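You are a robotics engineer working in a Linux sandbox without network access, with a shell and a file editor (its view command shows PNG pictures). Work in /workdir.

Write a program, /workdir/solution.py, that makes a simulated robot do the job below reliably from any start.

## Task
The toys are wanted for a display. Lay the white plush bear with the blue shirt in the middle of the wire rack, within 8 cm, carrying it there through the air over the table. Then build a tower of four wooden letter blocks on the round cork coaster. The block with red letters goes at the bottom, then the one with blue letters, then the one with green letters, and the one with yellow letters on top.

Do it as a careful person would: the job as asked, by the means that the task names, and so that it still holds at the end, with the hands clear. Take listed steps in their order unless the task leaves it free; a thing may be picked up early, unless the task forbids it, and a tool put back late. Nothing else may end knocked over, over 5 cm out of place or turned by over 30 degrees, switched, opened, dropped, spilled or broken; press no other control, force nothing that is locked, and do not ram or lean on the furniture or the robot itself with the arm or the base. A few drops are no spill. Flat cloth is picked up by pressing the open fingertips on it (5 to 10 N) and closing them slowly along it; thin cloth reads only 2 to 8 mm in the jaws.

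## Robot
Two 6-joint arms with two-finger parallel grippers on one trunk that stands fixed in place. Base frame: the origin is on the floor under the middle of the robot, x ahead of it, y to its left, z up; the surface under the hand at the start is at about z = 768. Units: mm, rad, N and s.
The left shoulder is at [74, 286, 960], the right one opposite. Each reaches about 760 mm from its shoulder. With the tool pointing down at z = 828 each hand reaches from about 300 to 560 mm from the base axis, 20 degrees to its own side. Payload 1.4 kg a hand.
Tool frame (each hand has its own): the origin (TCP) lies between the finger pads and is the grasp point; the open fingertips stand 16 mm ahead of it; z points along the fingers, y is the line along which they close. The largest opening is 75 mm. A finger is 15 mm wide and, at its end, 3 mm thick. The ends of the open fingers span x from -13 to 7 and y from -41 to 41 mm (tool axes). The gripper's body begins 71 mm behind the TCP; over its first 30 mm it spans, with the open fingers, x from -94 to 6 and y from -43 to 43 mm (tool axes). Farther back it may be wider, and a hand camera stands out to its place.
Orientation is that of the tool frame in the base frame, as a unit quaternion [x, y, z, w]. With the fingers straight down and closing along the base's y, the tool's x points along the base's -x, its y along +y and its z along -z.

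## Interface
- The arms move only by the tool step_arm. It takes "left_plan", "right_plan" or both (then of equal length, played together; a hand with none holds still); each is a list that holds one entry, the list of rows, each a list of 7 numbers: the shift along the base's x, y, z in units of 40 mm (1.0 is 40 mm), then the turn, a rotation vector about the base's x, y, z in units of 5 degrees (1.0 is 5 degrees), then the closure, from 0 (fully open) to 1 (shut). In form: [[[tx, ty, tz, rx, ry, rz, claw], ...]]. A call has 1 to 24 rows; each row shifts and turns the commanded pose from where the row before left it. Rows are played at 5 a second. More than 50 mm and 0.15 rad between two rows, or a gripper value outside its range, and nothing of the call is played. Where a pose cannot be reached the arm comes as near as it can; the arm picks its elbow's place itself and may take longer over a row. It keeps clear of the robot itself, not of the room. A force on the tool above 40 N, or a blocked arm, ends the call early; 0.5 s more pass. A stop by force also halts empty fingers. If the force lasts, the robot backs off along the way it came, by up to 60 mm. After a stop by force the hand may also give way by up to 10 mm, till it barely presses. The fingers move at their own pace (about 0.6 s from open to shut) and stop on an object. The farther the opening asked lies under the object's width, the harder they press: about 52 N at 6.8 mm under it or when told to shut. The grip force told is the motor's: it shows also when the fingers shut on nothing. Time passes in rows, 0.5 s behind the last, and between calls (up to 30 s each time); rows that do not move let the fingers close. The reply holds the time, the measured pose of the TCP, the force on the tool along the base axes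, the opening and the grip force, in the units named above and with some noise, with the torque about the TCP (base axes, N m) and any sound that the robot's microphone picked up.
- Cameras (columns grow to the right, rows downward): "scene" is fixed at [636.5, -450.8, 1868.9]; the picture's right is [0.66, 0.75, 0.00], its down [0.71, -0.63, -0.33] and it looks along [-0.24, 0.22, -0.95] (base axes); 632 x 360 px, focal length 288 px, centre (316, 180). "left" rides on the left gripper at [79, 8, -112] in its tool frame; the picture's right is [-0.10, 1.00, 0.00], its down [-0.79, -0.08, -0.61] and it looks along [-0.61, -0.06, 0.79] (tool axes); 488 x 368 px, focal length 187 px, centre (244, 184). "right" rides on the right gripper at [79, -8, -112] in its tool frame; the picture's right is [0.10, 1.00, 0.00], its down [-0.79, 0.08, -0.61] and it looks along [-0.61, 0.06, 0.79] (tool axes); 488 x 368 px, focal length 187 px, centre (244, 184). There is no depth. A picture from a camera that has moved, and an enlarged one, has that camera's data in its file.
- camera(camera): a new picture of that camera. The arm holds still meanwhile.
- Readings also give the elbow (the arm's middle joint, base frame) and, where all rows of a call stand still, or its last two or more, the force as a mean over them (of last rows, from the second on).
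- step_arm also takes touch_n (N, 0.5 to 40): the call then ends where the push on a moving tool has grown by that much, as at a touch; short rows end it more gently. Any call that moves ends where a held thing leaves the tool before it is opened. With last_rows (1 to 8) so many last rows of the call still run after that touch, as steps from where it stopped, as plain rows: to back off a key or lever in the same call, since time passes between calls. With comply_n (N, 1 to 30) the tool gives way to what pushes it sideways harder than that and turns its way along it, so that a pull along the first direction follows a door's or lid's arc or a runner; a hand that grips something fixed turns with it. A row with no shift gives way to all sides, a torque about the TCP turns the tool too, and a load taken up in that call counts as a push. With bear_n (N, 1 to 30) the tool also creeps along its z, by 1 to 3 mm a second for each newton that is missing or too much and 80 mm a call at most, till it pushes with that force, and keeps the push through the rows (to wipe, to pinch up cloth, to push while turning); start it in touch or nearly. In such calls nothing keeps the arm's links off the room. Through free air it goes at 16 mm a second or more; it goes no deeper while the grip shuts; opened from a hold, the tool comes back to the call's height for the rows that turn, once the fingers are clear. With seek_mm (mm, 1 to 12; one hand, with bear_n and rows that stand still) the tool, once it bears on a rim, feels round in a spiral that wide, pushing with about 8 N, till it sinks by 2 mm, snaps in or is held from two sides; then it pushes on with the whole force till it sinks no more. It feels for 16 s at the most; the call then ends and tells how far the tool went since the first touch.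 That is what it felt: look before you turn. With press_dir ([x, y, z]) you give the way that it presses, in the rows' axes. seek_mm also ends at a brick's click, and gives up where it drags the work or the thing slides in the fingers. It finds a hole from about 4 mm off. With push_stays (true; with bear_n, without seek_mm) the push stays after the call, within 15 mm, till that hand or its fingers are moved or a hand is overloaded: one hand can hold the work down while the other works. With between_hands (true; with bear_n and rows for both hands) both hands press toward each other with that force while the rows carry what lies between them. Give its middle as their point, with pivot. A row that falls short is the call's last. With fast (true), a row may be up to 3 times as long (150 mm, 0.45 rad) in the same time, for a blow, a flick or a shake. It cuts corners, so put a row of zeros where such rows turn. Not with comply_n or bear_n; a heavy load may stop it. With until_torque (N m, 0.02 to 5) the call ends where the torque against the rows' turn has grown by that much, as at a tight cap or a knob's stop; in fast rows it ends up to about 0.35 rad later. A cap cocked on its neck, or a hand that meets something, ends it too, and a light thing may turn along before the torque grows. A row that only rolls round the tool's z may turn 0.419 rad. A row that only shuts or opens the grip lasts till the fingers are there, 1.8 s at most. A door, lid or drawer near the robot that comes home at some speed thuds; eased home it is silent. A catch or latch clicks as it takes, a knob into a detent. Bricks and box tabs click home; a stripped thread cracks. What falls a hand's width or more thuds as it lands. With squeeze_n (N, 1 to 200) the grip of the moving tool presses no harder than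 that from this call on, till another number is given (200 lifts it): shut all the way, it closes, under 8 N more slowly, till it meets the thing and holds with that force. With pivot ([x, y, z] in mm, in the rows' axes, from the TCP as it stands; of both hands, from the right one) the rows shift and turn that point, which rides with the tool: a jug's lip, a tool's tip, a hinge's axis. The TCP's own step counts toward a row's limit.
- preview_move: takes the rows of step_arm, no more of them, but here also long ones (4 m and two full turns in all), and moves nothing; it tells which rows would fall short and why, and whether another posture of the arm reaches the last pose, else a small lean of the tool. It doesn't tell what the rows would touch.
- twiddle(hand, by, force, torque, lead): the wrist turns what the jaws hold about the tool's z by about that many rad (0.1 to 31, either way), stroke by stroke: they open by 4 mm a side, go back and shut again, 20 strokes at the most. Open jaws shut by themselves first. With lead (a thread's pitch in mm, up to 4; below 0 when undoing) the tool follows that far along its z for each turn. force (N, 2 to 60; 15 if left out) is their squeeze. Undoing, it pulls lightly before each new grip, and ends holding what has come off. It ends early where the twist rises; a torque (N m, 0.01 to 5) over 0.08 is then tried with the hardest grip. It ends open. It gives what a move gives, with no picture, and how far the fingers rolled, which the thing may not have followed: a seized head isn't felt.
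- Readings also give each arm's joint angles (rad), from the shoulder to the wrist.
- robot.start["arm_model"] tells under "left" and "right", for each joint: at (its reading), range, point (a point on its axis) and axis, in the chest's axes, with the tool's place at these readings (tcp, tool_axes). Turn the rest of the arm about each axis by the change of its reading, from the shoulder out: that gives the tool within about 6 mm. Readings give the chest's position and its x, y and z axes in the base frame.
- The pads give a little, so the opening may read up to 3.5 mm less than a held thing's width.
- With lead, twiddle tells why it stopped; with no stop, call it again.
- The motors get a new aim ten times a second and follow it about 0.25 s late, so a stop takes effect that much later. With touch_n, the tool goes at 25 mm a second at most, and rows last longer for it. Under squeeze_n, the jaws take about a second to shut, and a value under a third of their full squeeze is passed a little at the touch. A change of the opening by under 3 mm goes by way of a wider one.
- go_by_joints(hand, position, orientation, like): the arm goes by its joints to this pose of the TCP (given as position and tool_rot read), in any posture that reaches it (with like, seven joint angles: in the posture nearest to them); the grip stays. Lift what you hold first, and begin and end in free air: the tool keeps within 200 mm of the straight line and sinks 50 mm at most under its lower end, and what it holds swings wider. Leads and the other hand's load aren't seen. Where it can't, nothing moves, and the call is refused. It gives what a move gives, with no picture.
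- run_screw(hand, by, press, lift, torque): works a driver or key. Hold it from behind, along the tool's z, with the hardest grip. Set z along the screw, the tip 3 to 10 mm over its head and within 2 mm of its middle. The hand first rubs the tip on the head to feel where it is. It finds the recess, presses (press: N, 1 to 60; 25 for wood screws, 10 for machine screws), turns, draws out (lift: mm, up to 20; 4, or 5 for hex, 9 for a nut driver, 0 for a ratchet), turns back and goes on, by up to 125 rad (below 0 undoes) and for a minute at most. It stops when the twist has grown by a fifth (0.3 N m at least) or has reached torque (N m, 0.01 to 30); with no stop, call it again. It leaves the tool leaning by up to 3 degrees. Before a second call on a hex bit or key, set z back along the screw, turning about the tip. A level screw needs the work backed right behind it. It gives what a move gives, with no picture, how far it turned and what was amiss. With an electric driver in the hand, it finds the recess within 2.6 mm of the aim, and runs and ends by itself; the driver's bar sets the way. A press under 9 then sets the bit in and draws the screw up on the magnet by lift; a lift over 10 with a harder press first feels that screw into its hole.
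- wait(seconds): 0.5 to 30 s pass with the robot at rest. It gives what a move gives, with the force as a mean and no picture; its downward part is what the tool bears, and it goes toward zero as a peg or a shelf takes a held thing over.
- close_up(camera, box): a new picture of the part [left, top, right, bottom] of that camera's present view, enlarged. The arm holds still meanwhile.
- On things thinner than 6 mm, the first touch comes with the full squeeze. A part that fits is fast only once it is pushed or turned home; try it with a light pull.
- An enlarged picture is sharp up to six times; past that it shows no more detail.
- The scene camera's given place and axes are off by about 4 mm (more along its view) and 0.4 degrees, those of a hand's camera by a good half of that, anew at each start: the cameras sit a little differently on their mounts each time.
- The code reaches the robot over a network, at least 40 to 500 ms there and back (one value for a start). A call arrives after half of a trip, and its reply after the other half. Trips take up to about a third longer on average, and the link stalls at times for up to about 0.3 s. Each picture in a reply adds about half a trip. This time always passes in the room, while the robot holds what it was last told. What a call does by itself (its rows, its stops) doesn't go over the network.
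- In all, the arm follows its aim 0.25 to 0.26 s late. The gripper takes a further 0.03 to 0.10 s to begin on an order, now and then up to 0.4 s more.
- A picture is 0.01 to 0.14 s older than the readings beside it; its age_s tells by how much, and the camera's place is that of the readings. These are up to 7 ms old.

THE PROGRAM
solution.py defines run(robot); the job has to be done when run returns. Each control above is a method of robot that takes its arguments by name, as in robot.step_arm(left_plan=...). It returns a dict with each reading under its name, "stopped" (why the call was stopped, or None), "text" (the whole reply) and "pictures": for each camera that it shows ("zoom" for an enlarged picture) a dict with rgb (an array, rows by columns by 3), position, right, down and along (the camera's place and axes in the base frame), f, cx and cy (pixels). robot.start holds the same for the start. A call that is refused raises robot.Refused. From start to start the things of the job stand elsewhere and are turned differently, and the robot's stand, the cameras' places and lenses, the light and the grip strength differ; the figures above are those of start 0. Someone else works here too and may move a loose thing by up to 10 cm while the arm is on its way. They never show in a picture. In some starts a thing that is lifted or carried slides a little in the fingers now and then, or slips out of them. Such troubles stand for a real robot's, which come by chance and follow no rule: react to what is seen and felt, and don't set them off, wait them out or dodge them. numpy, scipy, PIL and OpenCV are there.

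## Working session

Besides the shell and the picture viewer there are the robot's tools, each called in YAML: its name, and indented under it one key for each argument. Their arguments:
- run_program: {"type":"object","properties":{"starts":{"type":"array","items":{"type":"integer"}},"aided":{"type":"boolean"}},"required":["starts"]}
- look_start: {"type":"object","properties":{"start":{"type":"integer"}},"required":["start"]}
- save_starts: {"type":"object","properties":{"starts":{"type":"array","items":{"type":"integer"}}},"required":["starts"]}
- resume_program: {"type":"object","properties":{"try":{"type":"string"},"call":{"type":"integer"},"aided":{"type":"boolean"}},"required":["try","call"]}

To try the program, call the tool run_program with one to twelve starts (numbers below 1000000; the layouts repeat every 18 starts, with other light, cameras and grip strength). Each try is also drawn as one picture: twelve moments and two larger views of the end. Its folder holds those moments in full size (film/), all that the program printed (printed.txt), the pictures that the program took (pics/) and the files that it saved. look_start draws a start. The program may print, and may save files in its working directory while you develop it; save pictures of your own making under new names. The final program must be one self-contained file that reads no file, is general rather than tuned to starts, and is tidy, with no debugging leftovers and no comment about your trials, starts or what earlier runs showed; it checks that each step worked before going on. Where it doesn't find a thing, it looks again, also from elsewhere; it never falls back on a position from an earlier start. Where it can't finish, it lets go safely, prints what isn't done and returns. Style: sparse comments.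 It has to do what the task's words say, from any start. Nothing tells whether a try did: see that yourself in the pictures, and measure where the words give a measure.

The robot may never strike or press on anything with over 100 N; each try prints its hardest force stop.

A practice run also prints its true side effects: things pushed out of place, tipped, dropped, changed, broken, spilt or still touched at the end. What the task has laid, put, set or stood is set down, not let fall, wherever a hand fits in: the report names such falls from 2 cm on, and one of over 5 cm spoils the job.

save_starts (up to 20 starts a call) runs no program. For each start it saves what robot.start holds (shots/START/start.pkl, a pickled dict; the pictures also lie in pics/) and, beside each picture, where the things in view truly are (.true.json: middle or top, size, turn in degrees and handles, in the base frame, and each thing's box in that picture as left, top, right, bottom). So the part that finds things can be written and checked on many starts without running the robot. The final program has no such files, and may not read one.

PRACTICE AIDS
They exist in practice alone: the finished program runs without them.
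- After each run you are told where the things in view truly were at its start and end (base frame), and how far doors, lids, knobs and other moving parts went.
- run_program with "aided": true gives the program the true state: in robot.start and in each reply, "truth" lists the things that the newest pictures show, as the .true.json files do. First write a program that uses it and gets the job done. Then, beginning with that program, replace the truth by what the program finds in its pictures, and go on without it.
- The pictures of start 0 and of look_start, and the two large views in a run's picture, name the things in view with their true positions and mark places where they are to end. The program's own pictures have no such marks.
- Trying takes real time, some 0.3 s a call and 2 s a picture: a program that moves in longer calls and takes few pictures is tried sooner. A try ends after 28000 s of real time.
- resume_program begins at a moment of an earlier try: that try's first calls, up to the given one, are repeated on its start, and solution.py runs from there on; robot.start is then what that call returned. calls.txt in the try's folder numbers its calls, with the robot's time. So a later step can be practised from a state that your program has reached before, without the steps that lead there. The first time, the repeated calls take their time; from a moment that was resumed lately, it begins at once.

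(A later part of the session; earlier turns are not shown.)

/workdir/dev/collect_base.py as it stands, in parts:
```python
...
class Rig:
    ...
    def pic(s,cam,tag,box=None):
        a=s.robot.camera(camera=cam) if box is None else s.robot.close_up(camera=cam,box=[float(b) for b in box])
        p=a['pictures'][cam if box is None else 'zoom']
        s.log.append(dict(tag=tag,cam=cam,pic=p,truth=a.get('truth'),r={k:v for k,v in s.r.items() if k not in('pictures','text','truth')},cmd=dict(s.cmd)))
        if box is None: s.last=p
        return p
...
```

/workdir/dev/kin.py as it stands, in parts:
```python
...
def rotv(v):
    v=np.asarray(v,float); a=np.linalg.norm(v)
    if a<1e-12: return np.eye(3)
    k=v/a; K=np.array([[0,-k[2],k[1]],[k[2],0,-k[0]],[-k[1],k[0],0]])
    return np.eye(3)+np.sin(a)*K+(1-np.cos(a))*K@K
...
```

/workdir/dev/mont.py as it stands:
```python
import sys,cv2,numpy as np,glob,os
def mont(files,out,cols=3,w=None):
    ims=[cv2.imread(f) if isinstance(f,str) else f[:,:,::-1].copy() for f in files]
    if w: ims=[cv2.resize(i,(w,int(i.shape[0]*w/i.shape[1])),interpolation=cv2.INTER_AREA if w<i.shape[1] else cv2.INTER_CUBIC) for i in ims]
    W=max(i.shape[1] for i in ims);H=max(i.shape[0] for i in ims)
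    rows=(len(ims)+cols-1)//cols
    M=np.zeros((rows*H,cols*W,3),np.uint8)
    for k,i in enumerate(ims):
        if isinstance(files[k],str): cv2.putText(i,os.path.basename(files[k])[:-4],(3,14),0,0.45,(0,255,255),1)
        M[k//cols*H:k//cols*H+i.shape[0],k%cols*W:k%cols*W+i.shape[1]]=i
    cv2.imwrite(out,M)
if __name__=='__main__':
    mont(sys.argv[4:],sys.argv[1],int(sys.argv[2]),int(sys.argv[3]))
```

run_program:
  starts: [0,2,3,13]
  aided: true

```text
start 0: the program ran to its end; ended at 55 s after 63 calls; force stops 0; side effects: none; picture: runs/003_start0/film.png
truly, at the start (base frame, mm): plush toy middle [337.0, -253.0, 797.0]; wire rack top [386.0, -558.0, 778.0], turned -50.0 degrees; letter block middle [256.0, 40.0, 785.0], turned 109.0 degrees; coaster top [285.0, -70.0, 774.0], turned -36.0 degrees; letter block middle [471.0, -187.0, 785.0], turned 33.0 degrees; letter block middle [422.0, 109.0, 785.0], turned 51.0 degrees; letter block middle [416.0, 13.0, 785.0], turned 25.0 degrees; coaster middle [285.0, -70.0, 771.0], turned -36.0 degrees; wire rack middle [386.0, -558.0, 823.0], turned -51.0 degrees
truly, at the end (base frame, mm): plush toy middle [337.0, -253.0, 797.0]; wire rack top [386.0, -558.0, 778.0], turned -50.0 degrees; letter block middle [256.0, 40.0, 785.0], turned 109.0 degrees; coaster top [285.0, -70.0, 774.0], turned -36.0 degrees; letter block middle [471.0, -187.0, 785.0], turned 33.0 degrees; letter block middle [422.0, 109.0, 785.0], turned 51.0 degrees; letter block middle [416.0, 13.0, 785.0], turned 25.0 degrees; wire rack middle [386.0, -558.0, 823.0], turned -51.0 degrees

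start 2: the program ran to its end; ended at 59 s after 63 calls; force stops 0; side effects: none; picture: runs/003_start2/film.png
truly, at the start (base frame, mm): plush toy middle [337.0, -203.0, 797.0]; wire rack top [453.0, -496.0, 778.0], turned -117.0 degrees; letter block middle [328.0, 166.0, 785.0], turned -42.0 degrees; coaster top [300.0, -45.0, 774.0], turned -169.0 degrees; letter block middle [431.0, -80.0, 785.0], turned 160.0 degrees; letter block middle [457.0, 224.0, 785.0], turned 42.0 degrees; letter block middle [485.0, 38.0, 785.0], turned -67.0 degrees; coaster middle [300.0, -45.0, 771.0], turned -169.0 degrees; wire rack middle [453.0, -496.0, 823.0], turned -118.0 degrees
truly, at the end (base frame, mm): plush toy middle [337.0, -203.0, 797.0]; wire rack top [453.0, -496.0, 778.0], turned -117.0 degrees; letter block middle [328.0, 166.0, 785.0], turned -42.0 degrees; coaster top [300.0, -45.0, 774.0], turned -169.0 degrees; letter block middle [431.0, -80.0, 785.0], turned 160.0 degrees; letter block middle [457.0, 224.0, 785.0], turned 42.0 degrees; letter block middle [485.0, 38.0, 785.0], turned -67.0 degrees; wire rack middle [453.0, -496.0, 823.0], turned -118.0 degrees
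truly, parts that move: latch of network plug A turns from 0 (shut) to 4 (open) degrees: -0 at the start, -0 to -0 on the way, -0 at the end

start 3: the program ran to its end; ended at 58 s after 63 calls; force stops 0; side effects: none; picture: runs/003_start3/film.png
truly, at the start (base frame, mm): plush toy middle [337.0, -253.0, 797.0]; wire rack top [399.0, -613.0, 778.0], turned 91.0 degrees; letter block middle [257.0, 33.0, 785.0], turned 51.0 degrees; coaster top [336.0, -115.0, 774.0], turned 2.0 degrees; letter block middle [481.0, -187.0, 785.0], turned -4.0 degrees; letter block middle [414.0, -25.0, 785.0], turned -2.0 degrees; letter block middle [492.0, -90.0, 785.0], turned -15.0 degrees; coaster middle [336.0, -115.0, 771.0], turned 2.0 degrees; wire rack middle [399.0, -613.0, 823.0], turned 90.0 degrees
truly, at the end (base frame, mm): plush toy middle [337.0, -253.0, 797.0]; wire rack top [399.0, -613.0, 778.0], turned 91.0 degrees; letter block middle [257.0, 33.0, 785.0], turned 51.0 degrees; coaster top [336.0, -115.0, 774.0], turned 2.0 degrees; letter block middle [543.0, -208.0, 785.0], turned -11.0 degrees; letter block middle [414.0, -25.0, 785.0], turned -2.0 degrees; letter block middle [492.0, -90.0, 785.0], turned -15.0 degrees; wire rack middle [399.0, -613.0, 823.0], turned 90.0 degrees

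start 13: the program ran to its end; ended at 77 s after 65 calls; force stops 0; side effects: none; picture: runs/003_start13/film.png
truly, at the start (base frame, mm): plush toy middle [287.0, -303.0, 797.0]; wire rack top [312.0, -651.0, 778.0], turned 88.0 degrees; letter block middle [249.0, 54.0, 785.0], turned 94.0 degrees; coaster top [277.0, -125.0, 774.0], turned -78.0 degrees; letter block middle [389.0, -263.0, 785.0], turned -67.0 degrees; letter block middle [436.0, -32.0, 785.0], turned 33.0 degrees; letter block middle [371.0, -120.0, 785.0], turned -178.0 degrees; coaster middle [277.0, -125.0, 771.0], turned -78.0 degrees; wire rack middle [312.0, -651.0, 823.0], turned 87.0 degrees
truly, at the end (base frame, mm): plush toy middle [287.0, -303.0, 797.0]; wire rack top [312.0, -651.0, 778.0], turned 88.0 degrees; letter block middle [249.0, 54.0, 785.0], turned 94.0 degrees; coaster top [277.0, -125.0, 774.0], turned -78.0 degrees; letter block middle [389.0, -263.0, 785.0], turned -67.0 degrees; letter block middle [436.0, -32.0, 785.0], turned 33.0 degrees; letter block middle [371.0, -120.0, 785.0], turned -178.0 degrees; wire rack middle [312.0, -651.0, 823.0], turned 87.0 degrees
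truly, parts that move: latch of network plug A turns from 0 (shut) to 4 (open) degrees: -0 at the start, -0 to -0 on the way, -0 at the end
```

```bash
ls /workdir/runs /workdir/runs/*start13
```

```text
/workdir/runs:
002_start0
003_start0
003_start13
003_start2
003_start3

/workdir/runs/003_start13:
calls.txt
film
film.png
log.pkl
pics
printed.txt
solution.py
```

```bash
cd /workdir; cat runs/003_*/printed.txt; python3 -c "
import sys; sys.path.insert(0,'dev')
from mont import mont
import pickle
L=[pickle.load(open(f'runs/003_start{s}/log.pkl','rb')) for s in (0,2,3,13)]
mont([e['pic']['rgb'] for l in L for e in l if e['tag'] in('full','rack','bear')],'tmp/m.png',3)
mont([e['pic']['rgb'][:,136:496] for l in L for e in l if e['tag'] in('block','coaster')],'tmp/m2.png',5,280)
"
```

```text
(no output)
```

View /workdir/tmp/m.png

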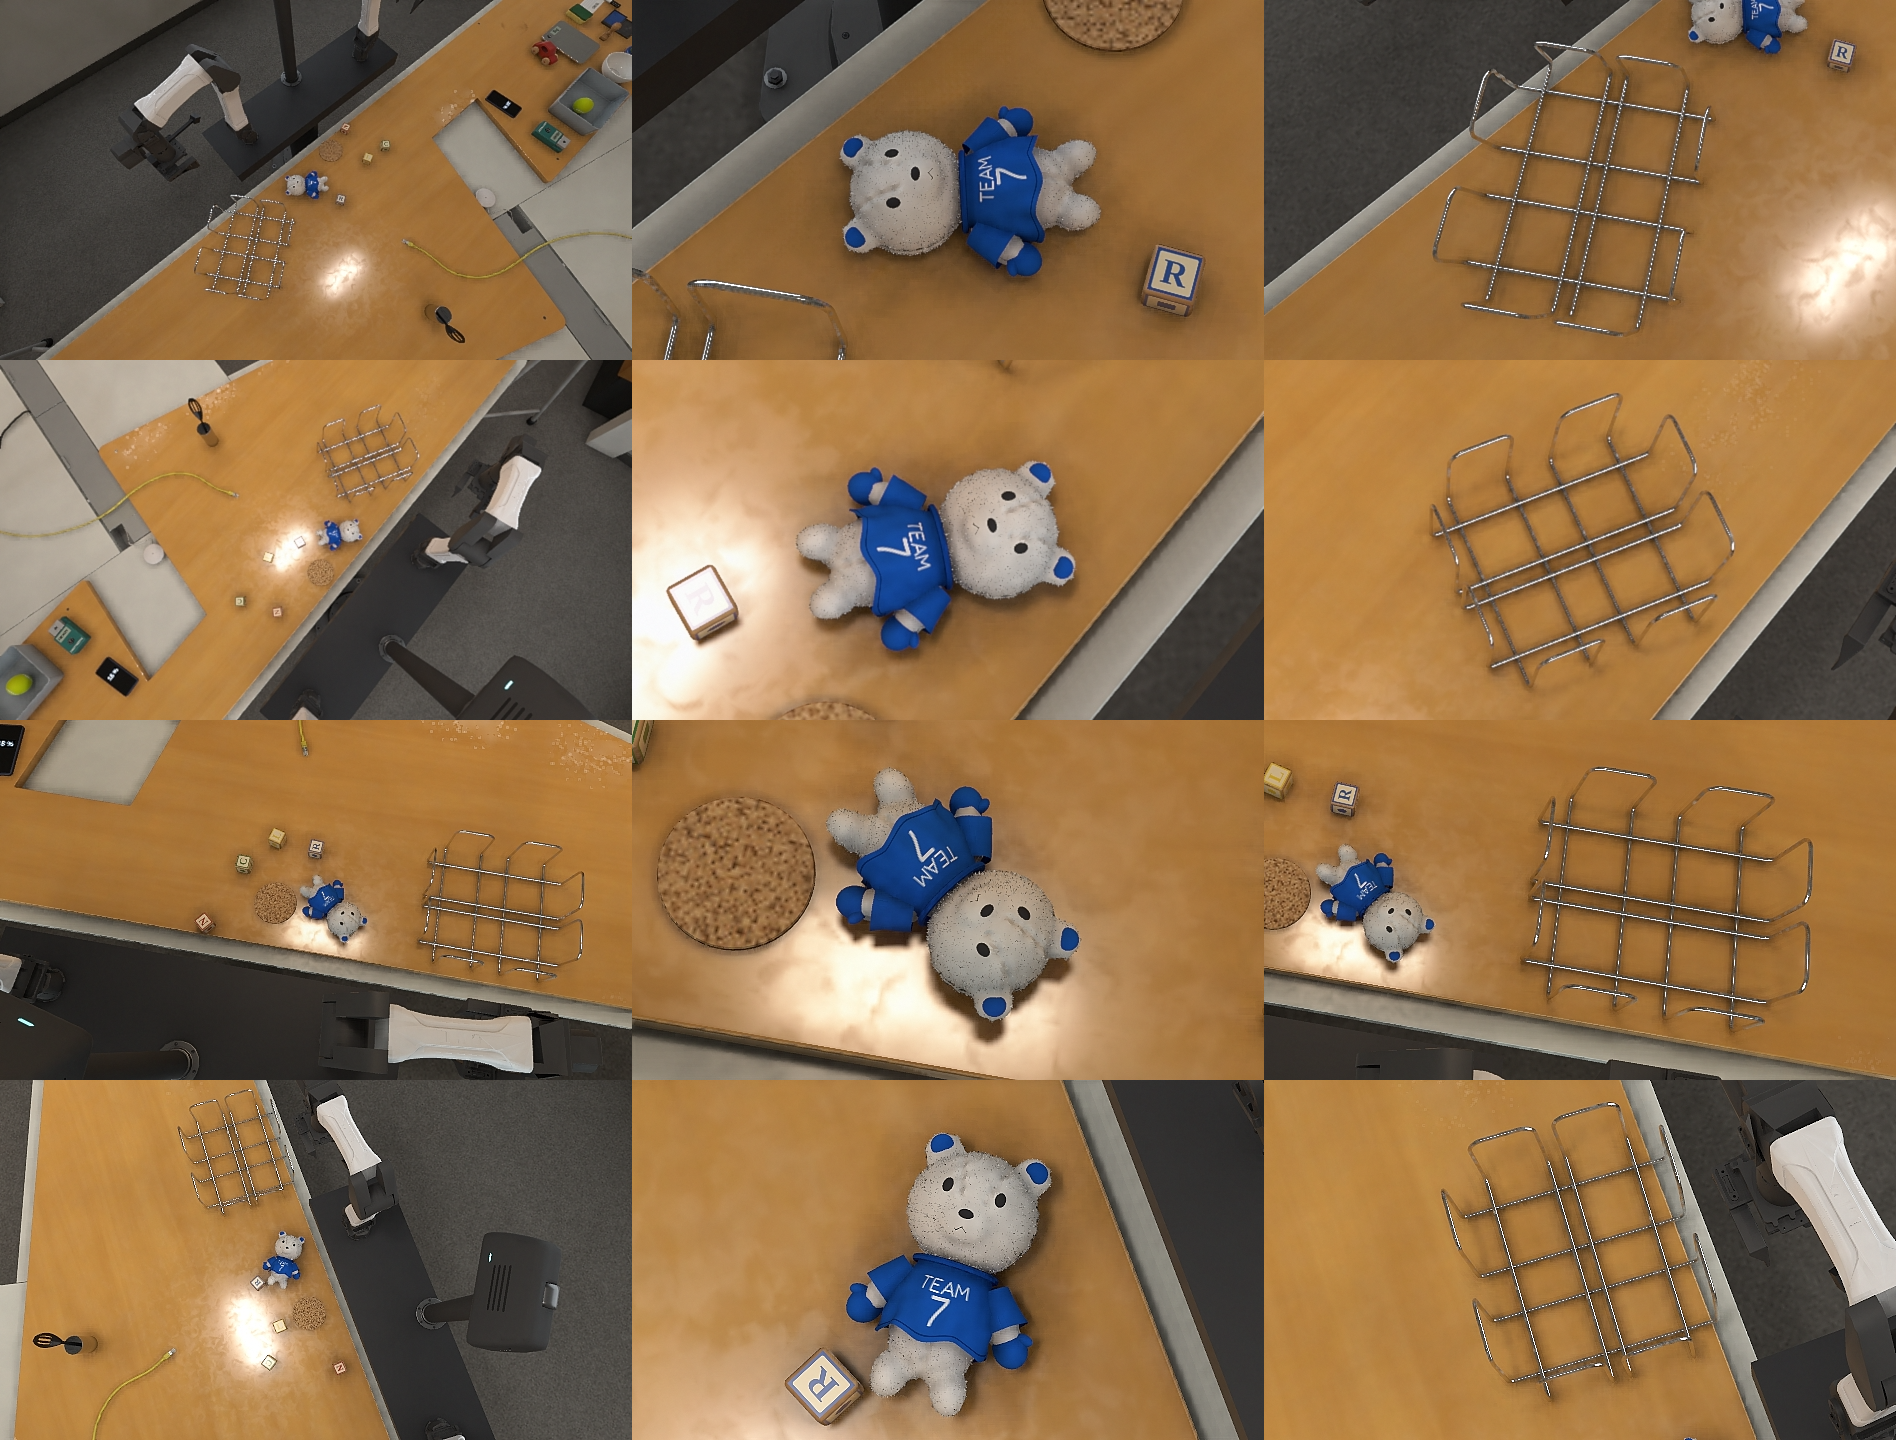

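View /workdir/tmp/m2.png

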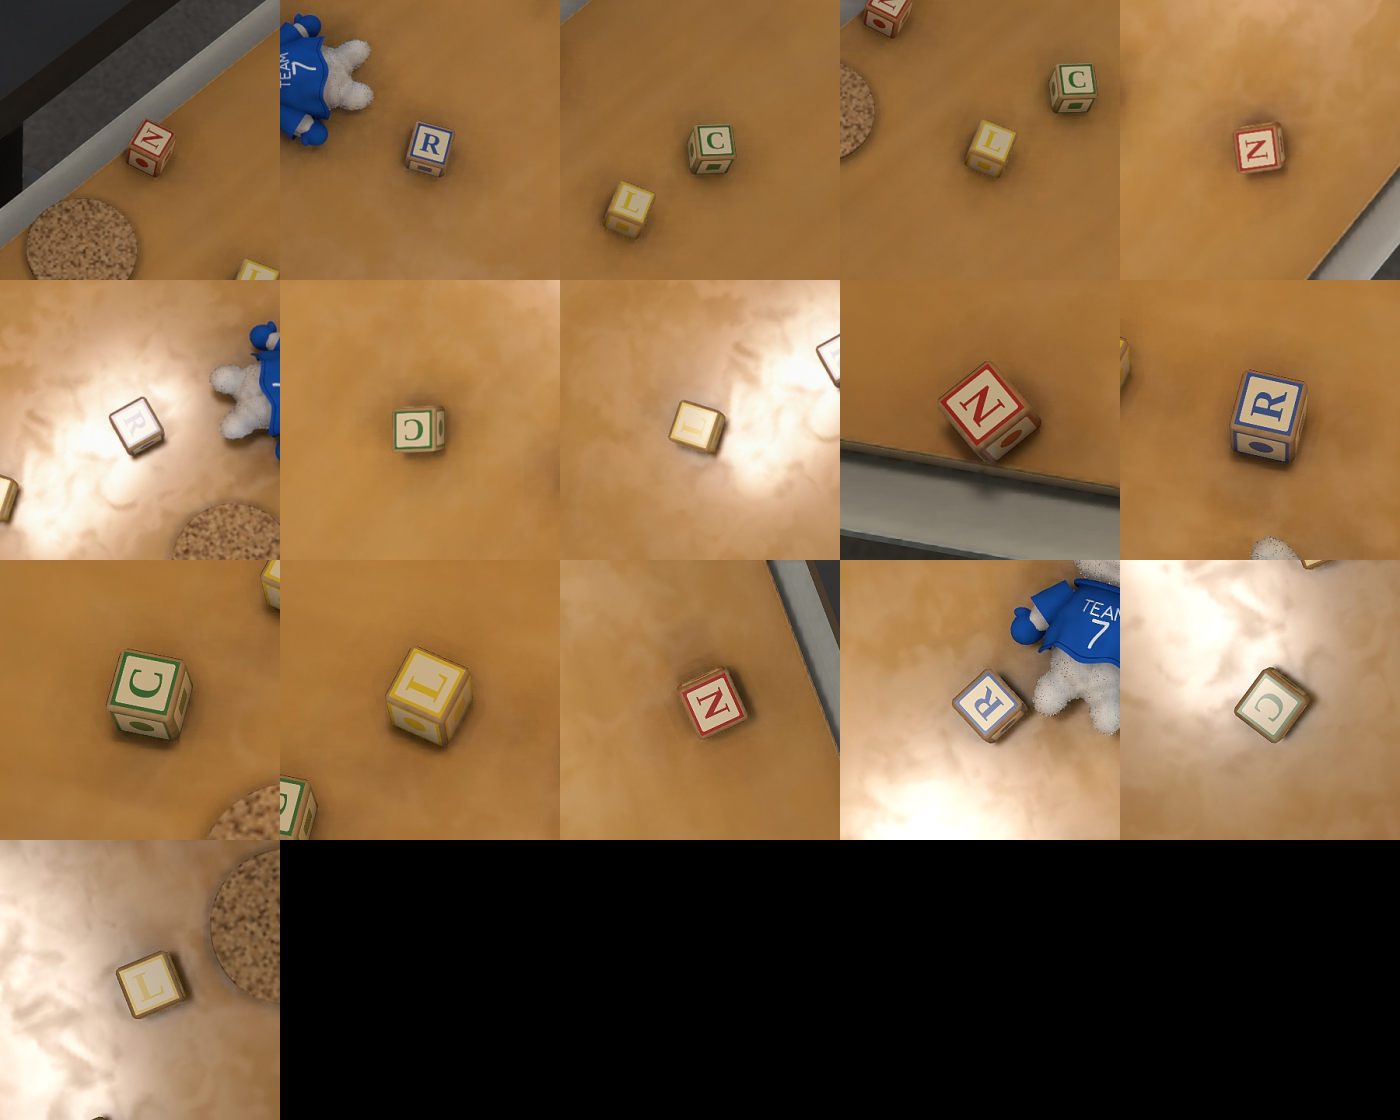

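```bash
cd /workdir; python3 -c "
import sys; sys.path.insert(0,'dev')
from mont import mont
import pickle
L=[pickle.load(open(f'runs/003_start{s}/log.pkl','rb')) for s in (2,13)]
mont([e['pic']['rgb'] for l in L for e in l if e['tag'] in('letter block 150 zoom','letter block 35 zoom')],'tmp/m.png',4,400)
"
```

```text
(no output)
```

View /workdir/tmp/m.png

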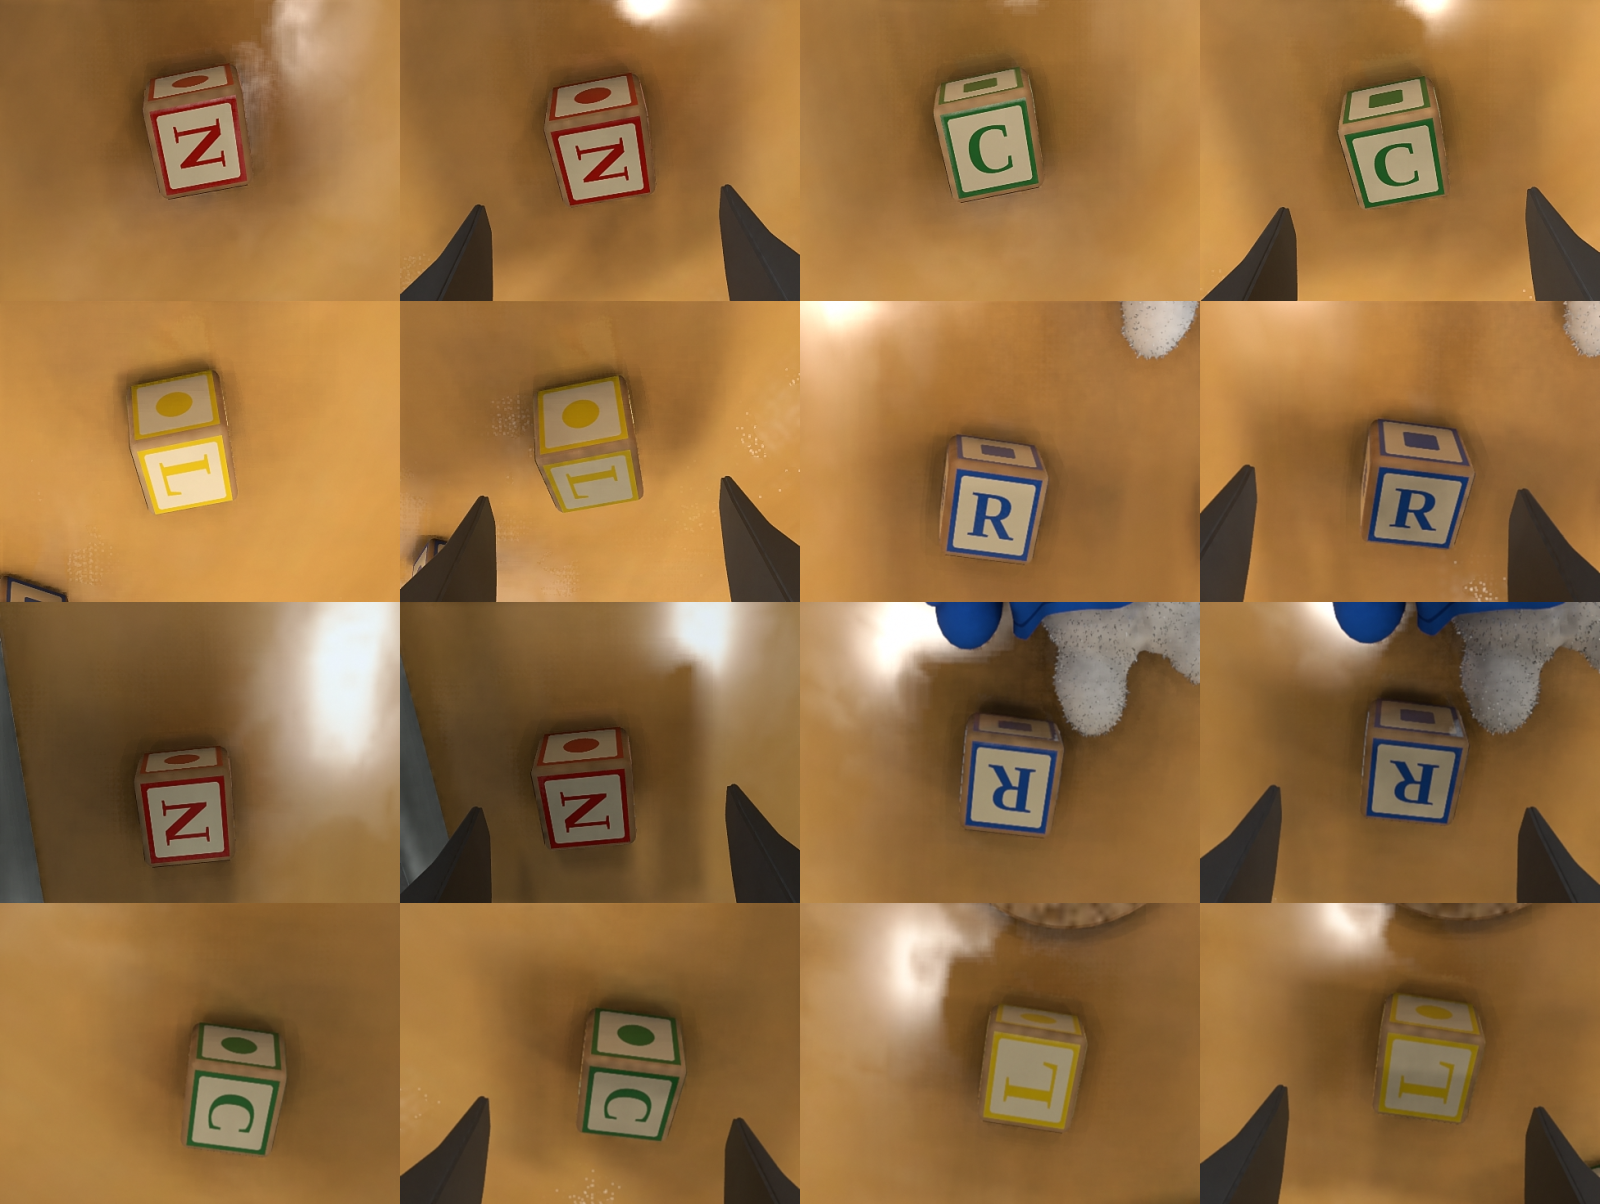

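```bash
cd /workdir; cat > dev/v0.py <<'EOF'
import numpy as np, cv2
from kin import *
def logr(R): return Rot.from_matrix(R).as_rotvec()
def rotz(a): return rotv([0,0,a])
class View:
    def __init__(s,pic):
        s.rgb=np.asarray(pic['rgb']); s.pos=np.array(pic['position'],float)
        s.R=Rot.from_matrix(np.array([pic['right'],pic['down'],pic['along']]).T).as_matrix()
        s.f,s.c=pic['f'],np.array([pic['cx'],pic['cy']])-0.5
        s.log=np.log(s.rgb.astype(np.float32)+20)
    def project(s,P):
        d=(np.asarray(P)-s.pos)@s.R
        return s.c+s.f*d[...,:2]/np.maximum(d[...,2:],1)
    def sample(s,img,P):
        uv=s.project(P).astype(np.float32); sh=uv.shape[:-1]
        uv=uv.reshape(-1,sh[-1],2)
        o=cv2.remap(img,uv[...,0],uv[...,1],cv2.INTER_LINEAR,borderMode=cv2.BORDER_REPLICATE)
        return o.reshape(sh+img.shape[2:])
    def plane(s,img,c,half,res=1.):
        g=np.arange(-half,half+1e-6,res)
        P=np.stack(np.broadcast_arrays(c[0]+g[None,:],c[1]+g[:,None],c[2]),-1)
        return s.sample(img,P),P
E=np.eye(3)
SIDES=[(sn*E[i],so*E[j],E[3-i-j]) for i in range(3) for sn in(1,-1) for j in range(3) if j!=i for so in(1,-1)]
INK={'red':1,'green':0,'blue':0,'yellow':2}
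EOF
cat > dev/t1.py <<'EOF'
import sys; sys.path.insert(0,'dev')
from v0 import *
from mont import mont
import pickle
ims=[]
for s in (3,0):
  L=pickle.load(open(f'runs/003_start{s}/log.pkl','rb'))
  T=[t for t in L[0]['truth'] if t['name']=='letter block']
  for e,t in zip([e for e in L if e['tag']=='block'],T):
    v=View(e['pic']); R=rotz(np.radians(t['yaw']))
    g=np.arange(-25,25,0.125)
    P=np.array(t['centre'])+g[None,:,None]*R[:,0]-g[:,None,None]*R[:,1]+[0,0,17]
    im=v.sample(v.rgb,P); ims.append(im)
    if s==3:
        pr=im[180:220].mean(0).min(1); d=np.gradient(cv2.GaussianBlur(pr[None],(0,0),1.5)[0])
        from scipy.signal import find_peaks
        print([(g[i],round(d[i],1)) for i in find_peaks(abs(d),height=1.5)[0]])
mont(ims,'tmp/m.png',4)
EOF
python3 dev/t1.py | sed 's/np.float64//g'
```

```text
[((-24.25), (-2.3)), ((-21.5), (3.5)), ((-18.875), (-10.8)), ((-18.125), (3.4)), ((-14.75), (-8.6)), ((-12.875), (21.6)), ((-12.125), (-1.7)), ((-8.5), (-3.4)), ((-6.625), (-13.8)), ((-5.125), (4.6)), ((-4.5), (-3.5)), ((-2.625), (3.4)), ((-1.125), (3.3)), ((-0.5), (3.2)), ((2.25), (-3.5)), ((4.375), (-13.9)), ((5.75), (14.1)), ((7.875), (3.5)), ((11.625), (1.6)), ((12.375), (-21.6)), ((14.25), (6.8)), ((15.5), (-6.7)), ((16.0), (6.7))]
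[((-18.875), (2.9)), ((-16.75), (4.4)), ((-16.125), (-12.4)), ((-15.375), (4.0)), ((-14.875), (-1.5)), ((-12.25), (5.5)), ((-11.625), (-7.2)), ((-9.875), (20.2)), ((-9.125), (-5.5)), ((-4.125), (4.5)), ((-3.375), (-19.7)), ((0.125), (19.8)), ((0.75), (-4.6)), ((4.125), (1.8)), ((5.0), (-17.0)), ((8.25), (11.7)), ((9.125), (-3.5)), ((14.875), (5.3)), ((15.625), (-21.7)), ((17.125), (6.0)), ((17.875), (-5.7)), ((18.375), (-7.4)), ((19.0), (5.8))]
[((-22.75), (8.8)), ((-17.75), (1.6)), ((-15.625), (1.9)), ((-14.875), (-13.3)), ((-14.25), (6.7)), ((-10.875), (-10.1)), ((-8.875), (20.3)), ((-8.25), (-1.9)), ((-3.5), (-6.5)), ((0.375), (7.3)), ((8.875), (-9.2)), ((10.0), (13.3)), ((15.625), (1.9)), ((16.375), (-20.0)), ((18.25), (6.2)), ((19.5), (-9.5)), ((20.0), (6.7)), ((20.625), (-1.7))]
[((-24.375), (-1.6)), ((-23.625), (3.7)), ((-23.0), (4.3)), ((-17.625), (1.7)), ((-14.75), (-6.5)), ((-13.375), (4.0)), ((-11.0), (-2.9)), ((-10.125), (-4.2)), ((-8.5), (12.7)), ((-2.0), (-12.4)), ((2.0), (12.4)), ((16.75), (-12.9)), ((18.125), (3.7)), ((18.625), (-2.7)), ((19.125), (3.5)), ((19.75), (-6.0)), ((20.375), (5.7))]
```

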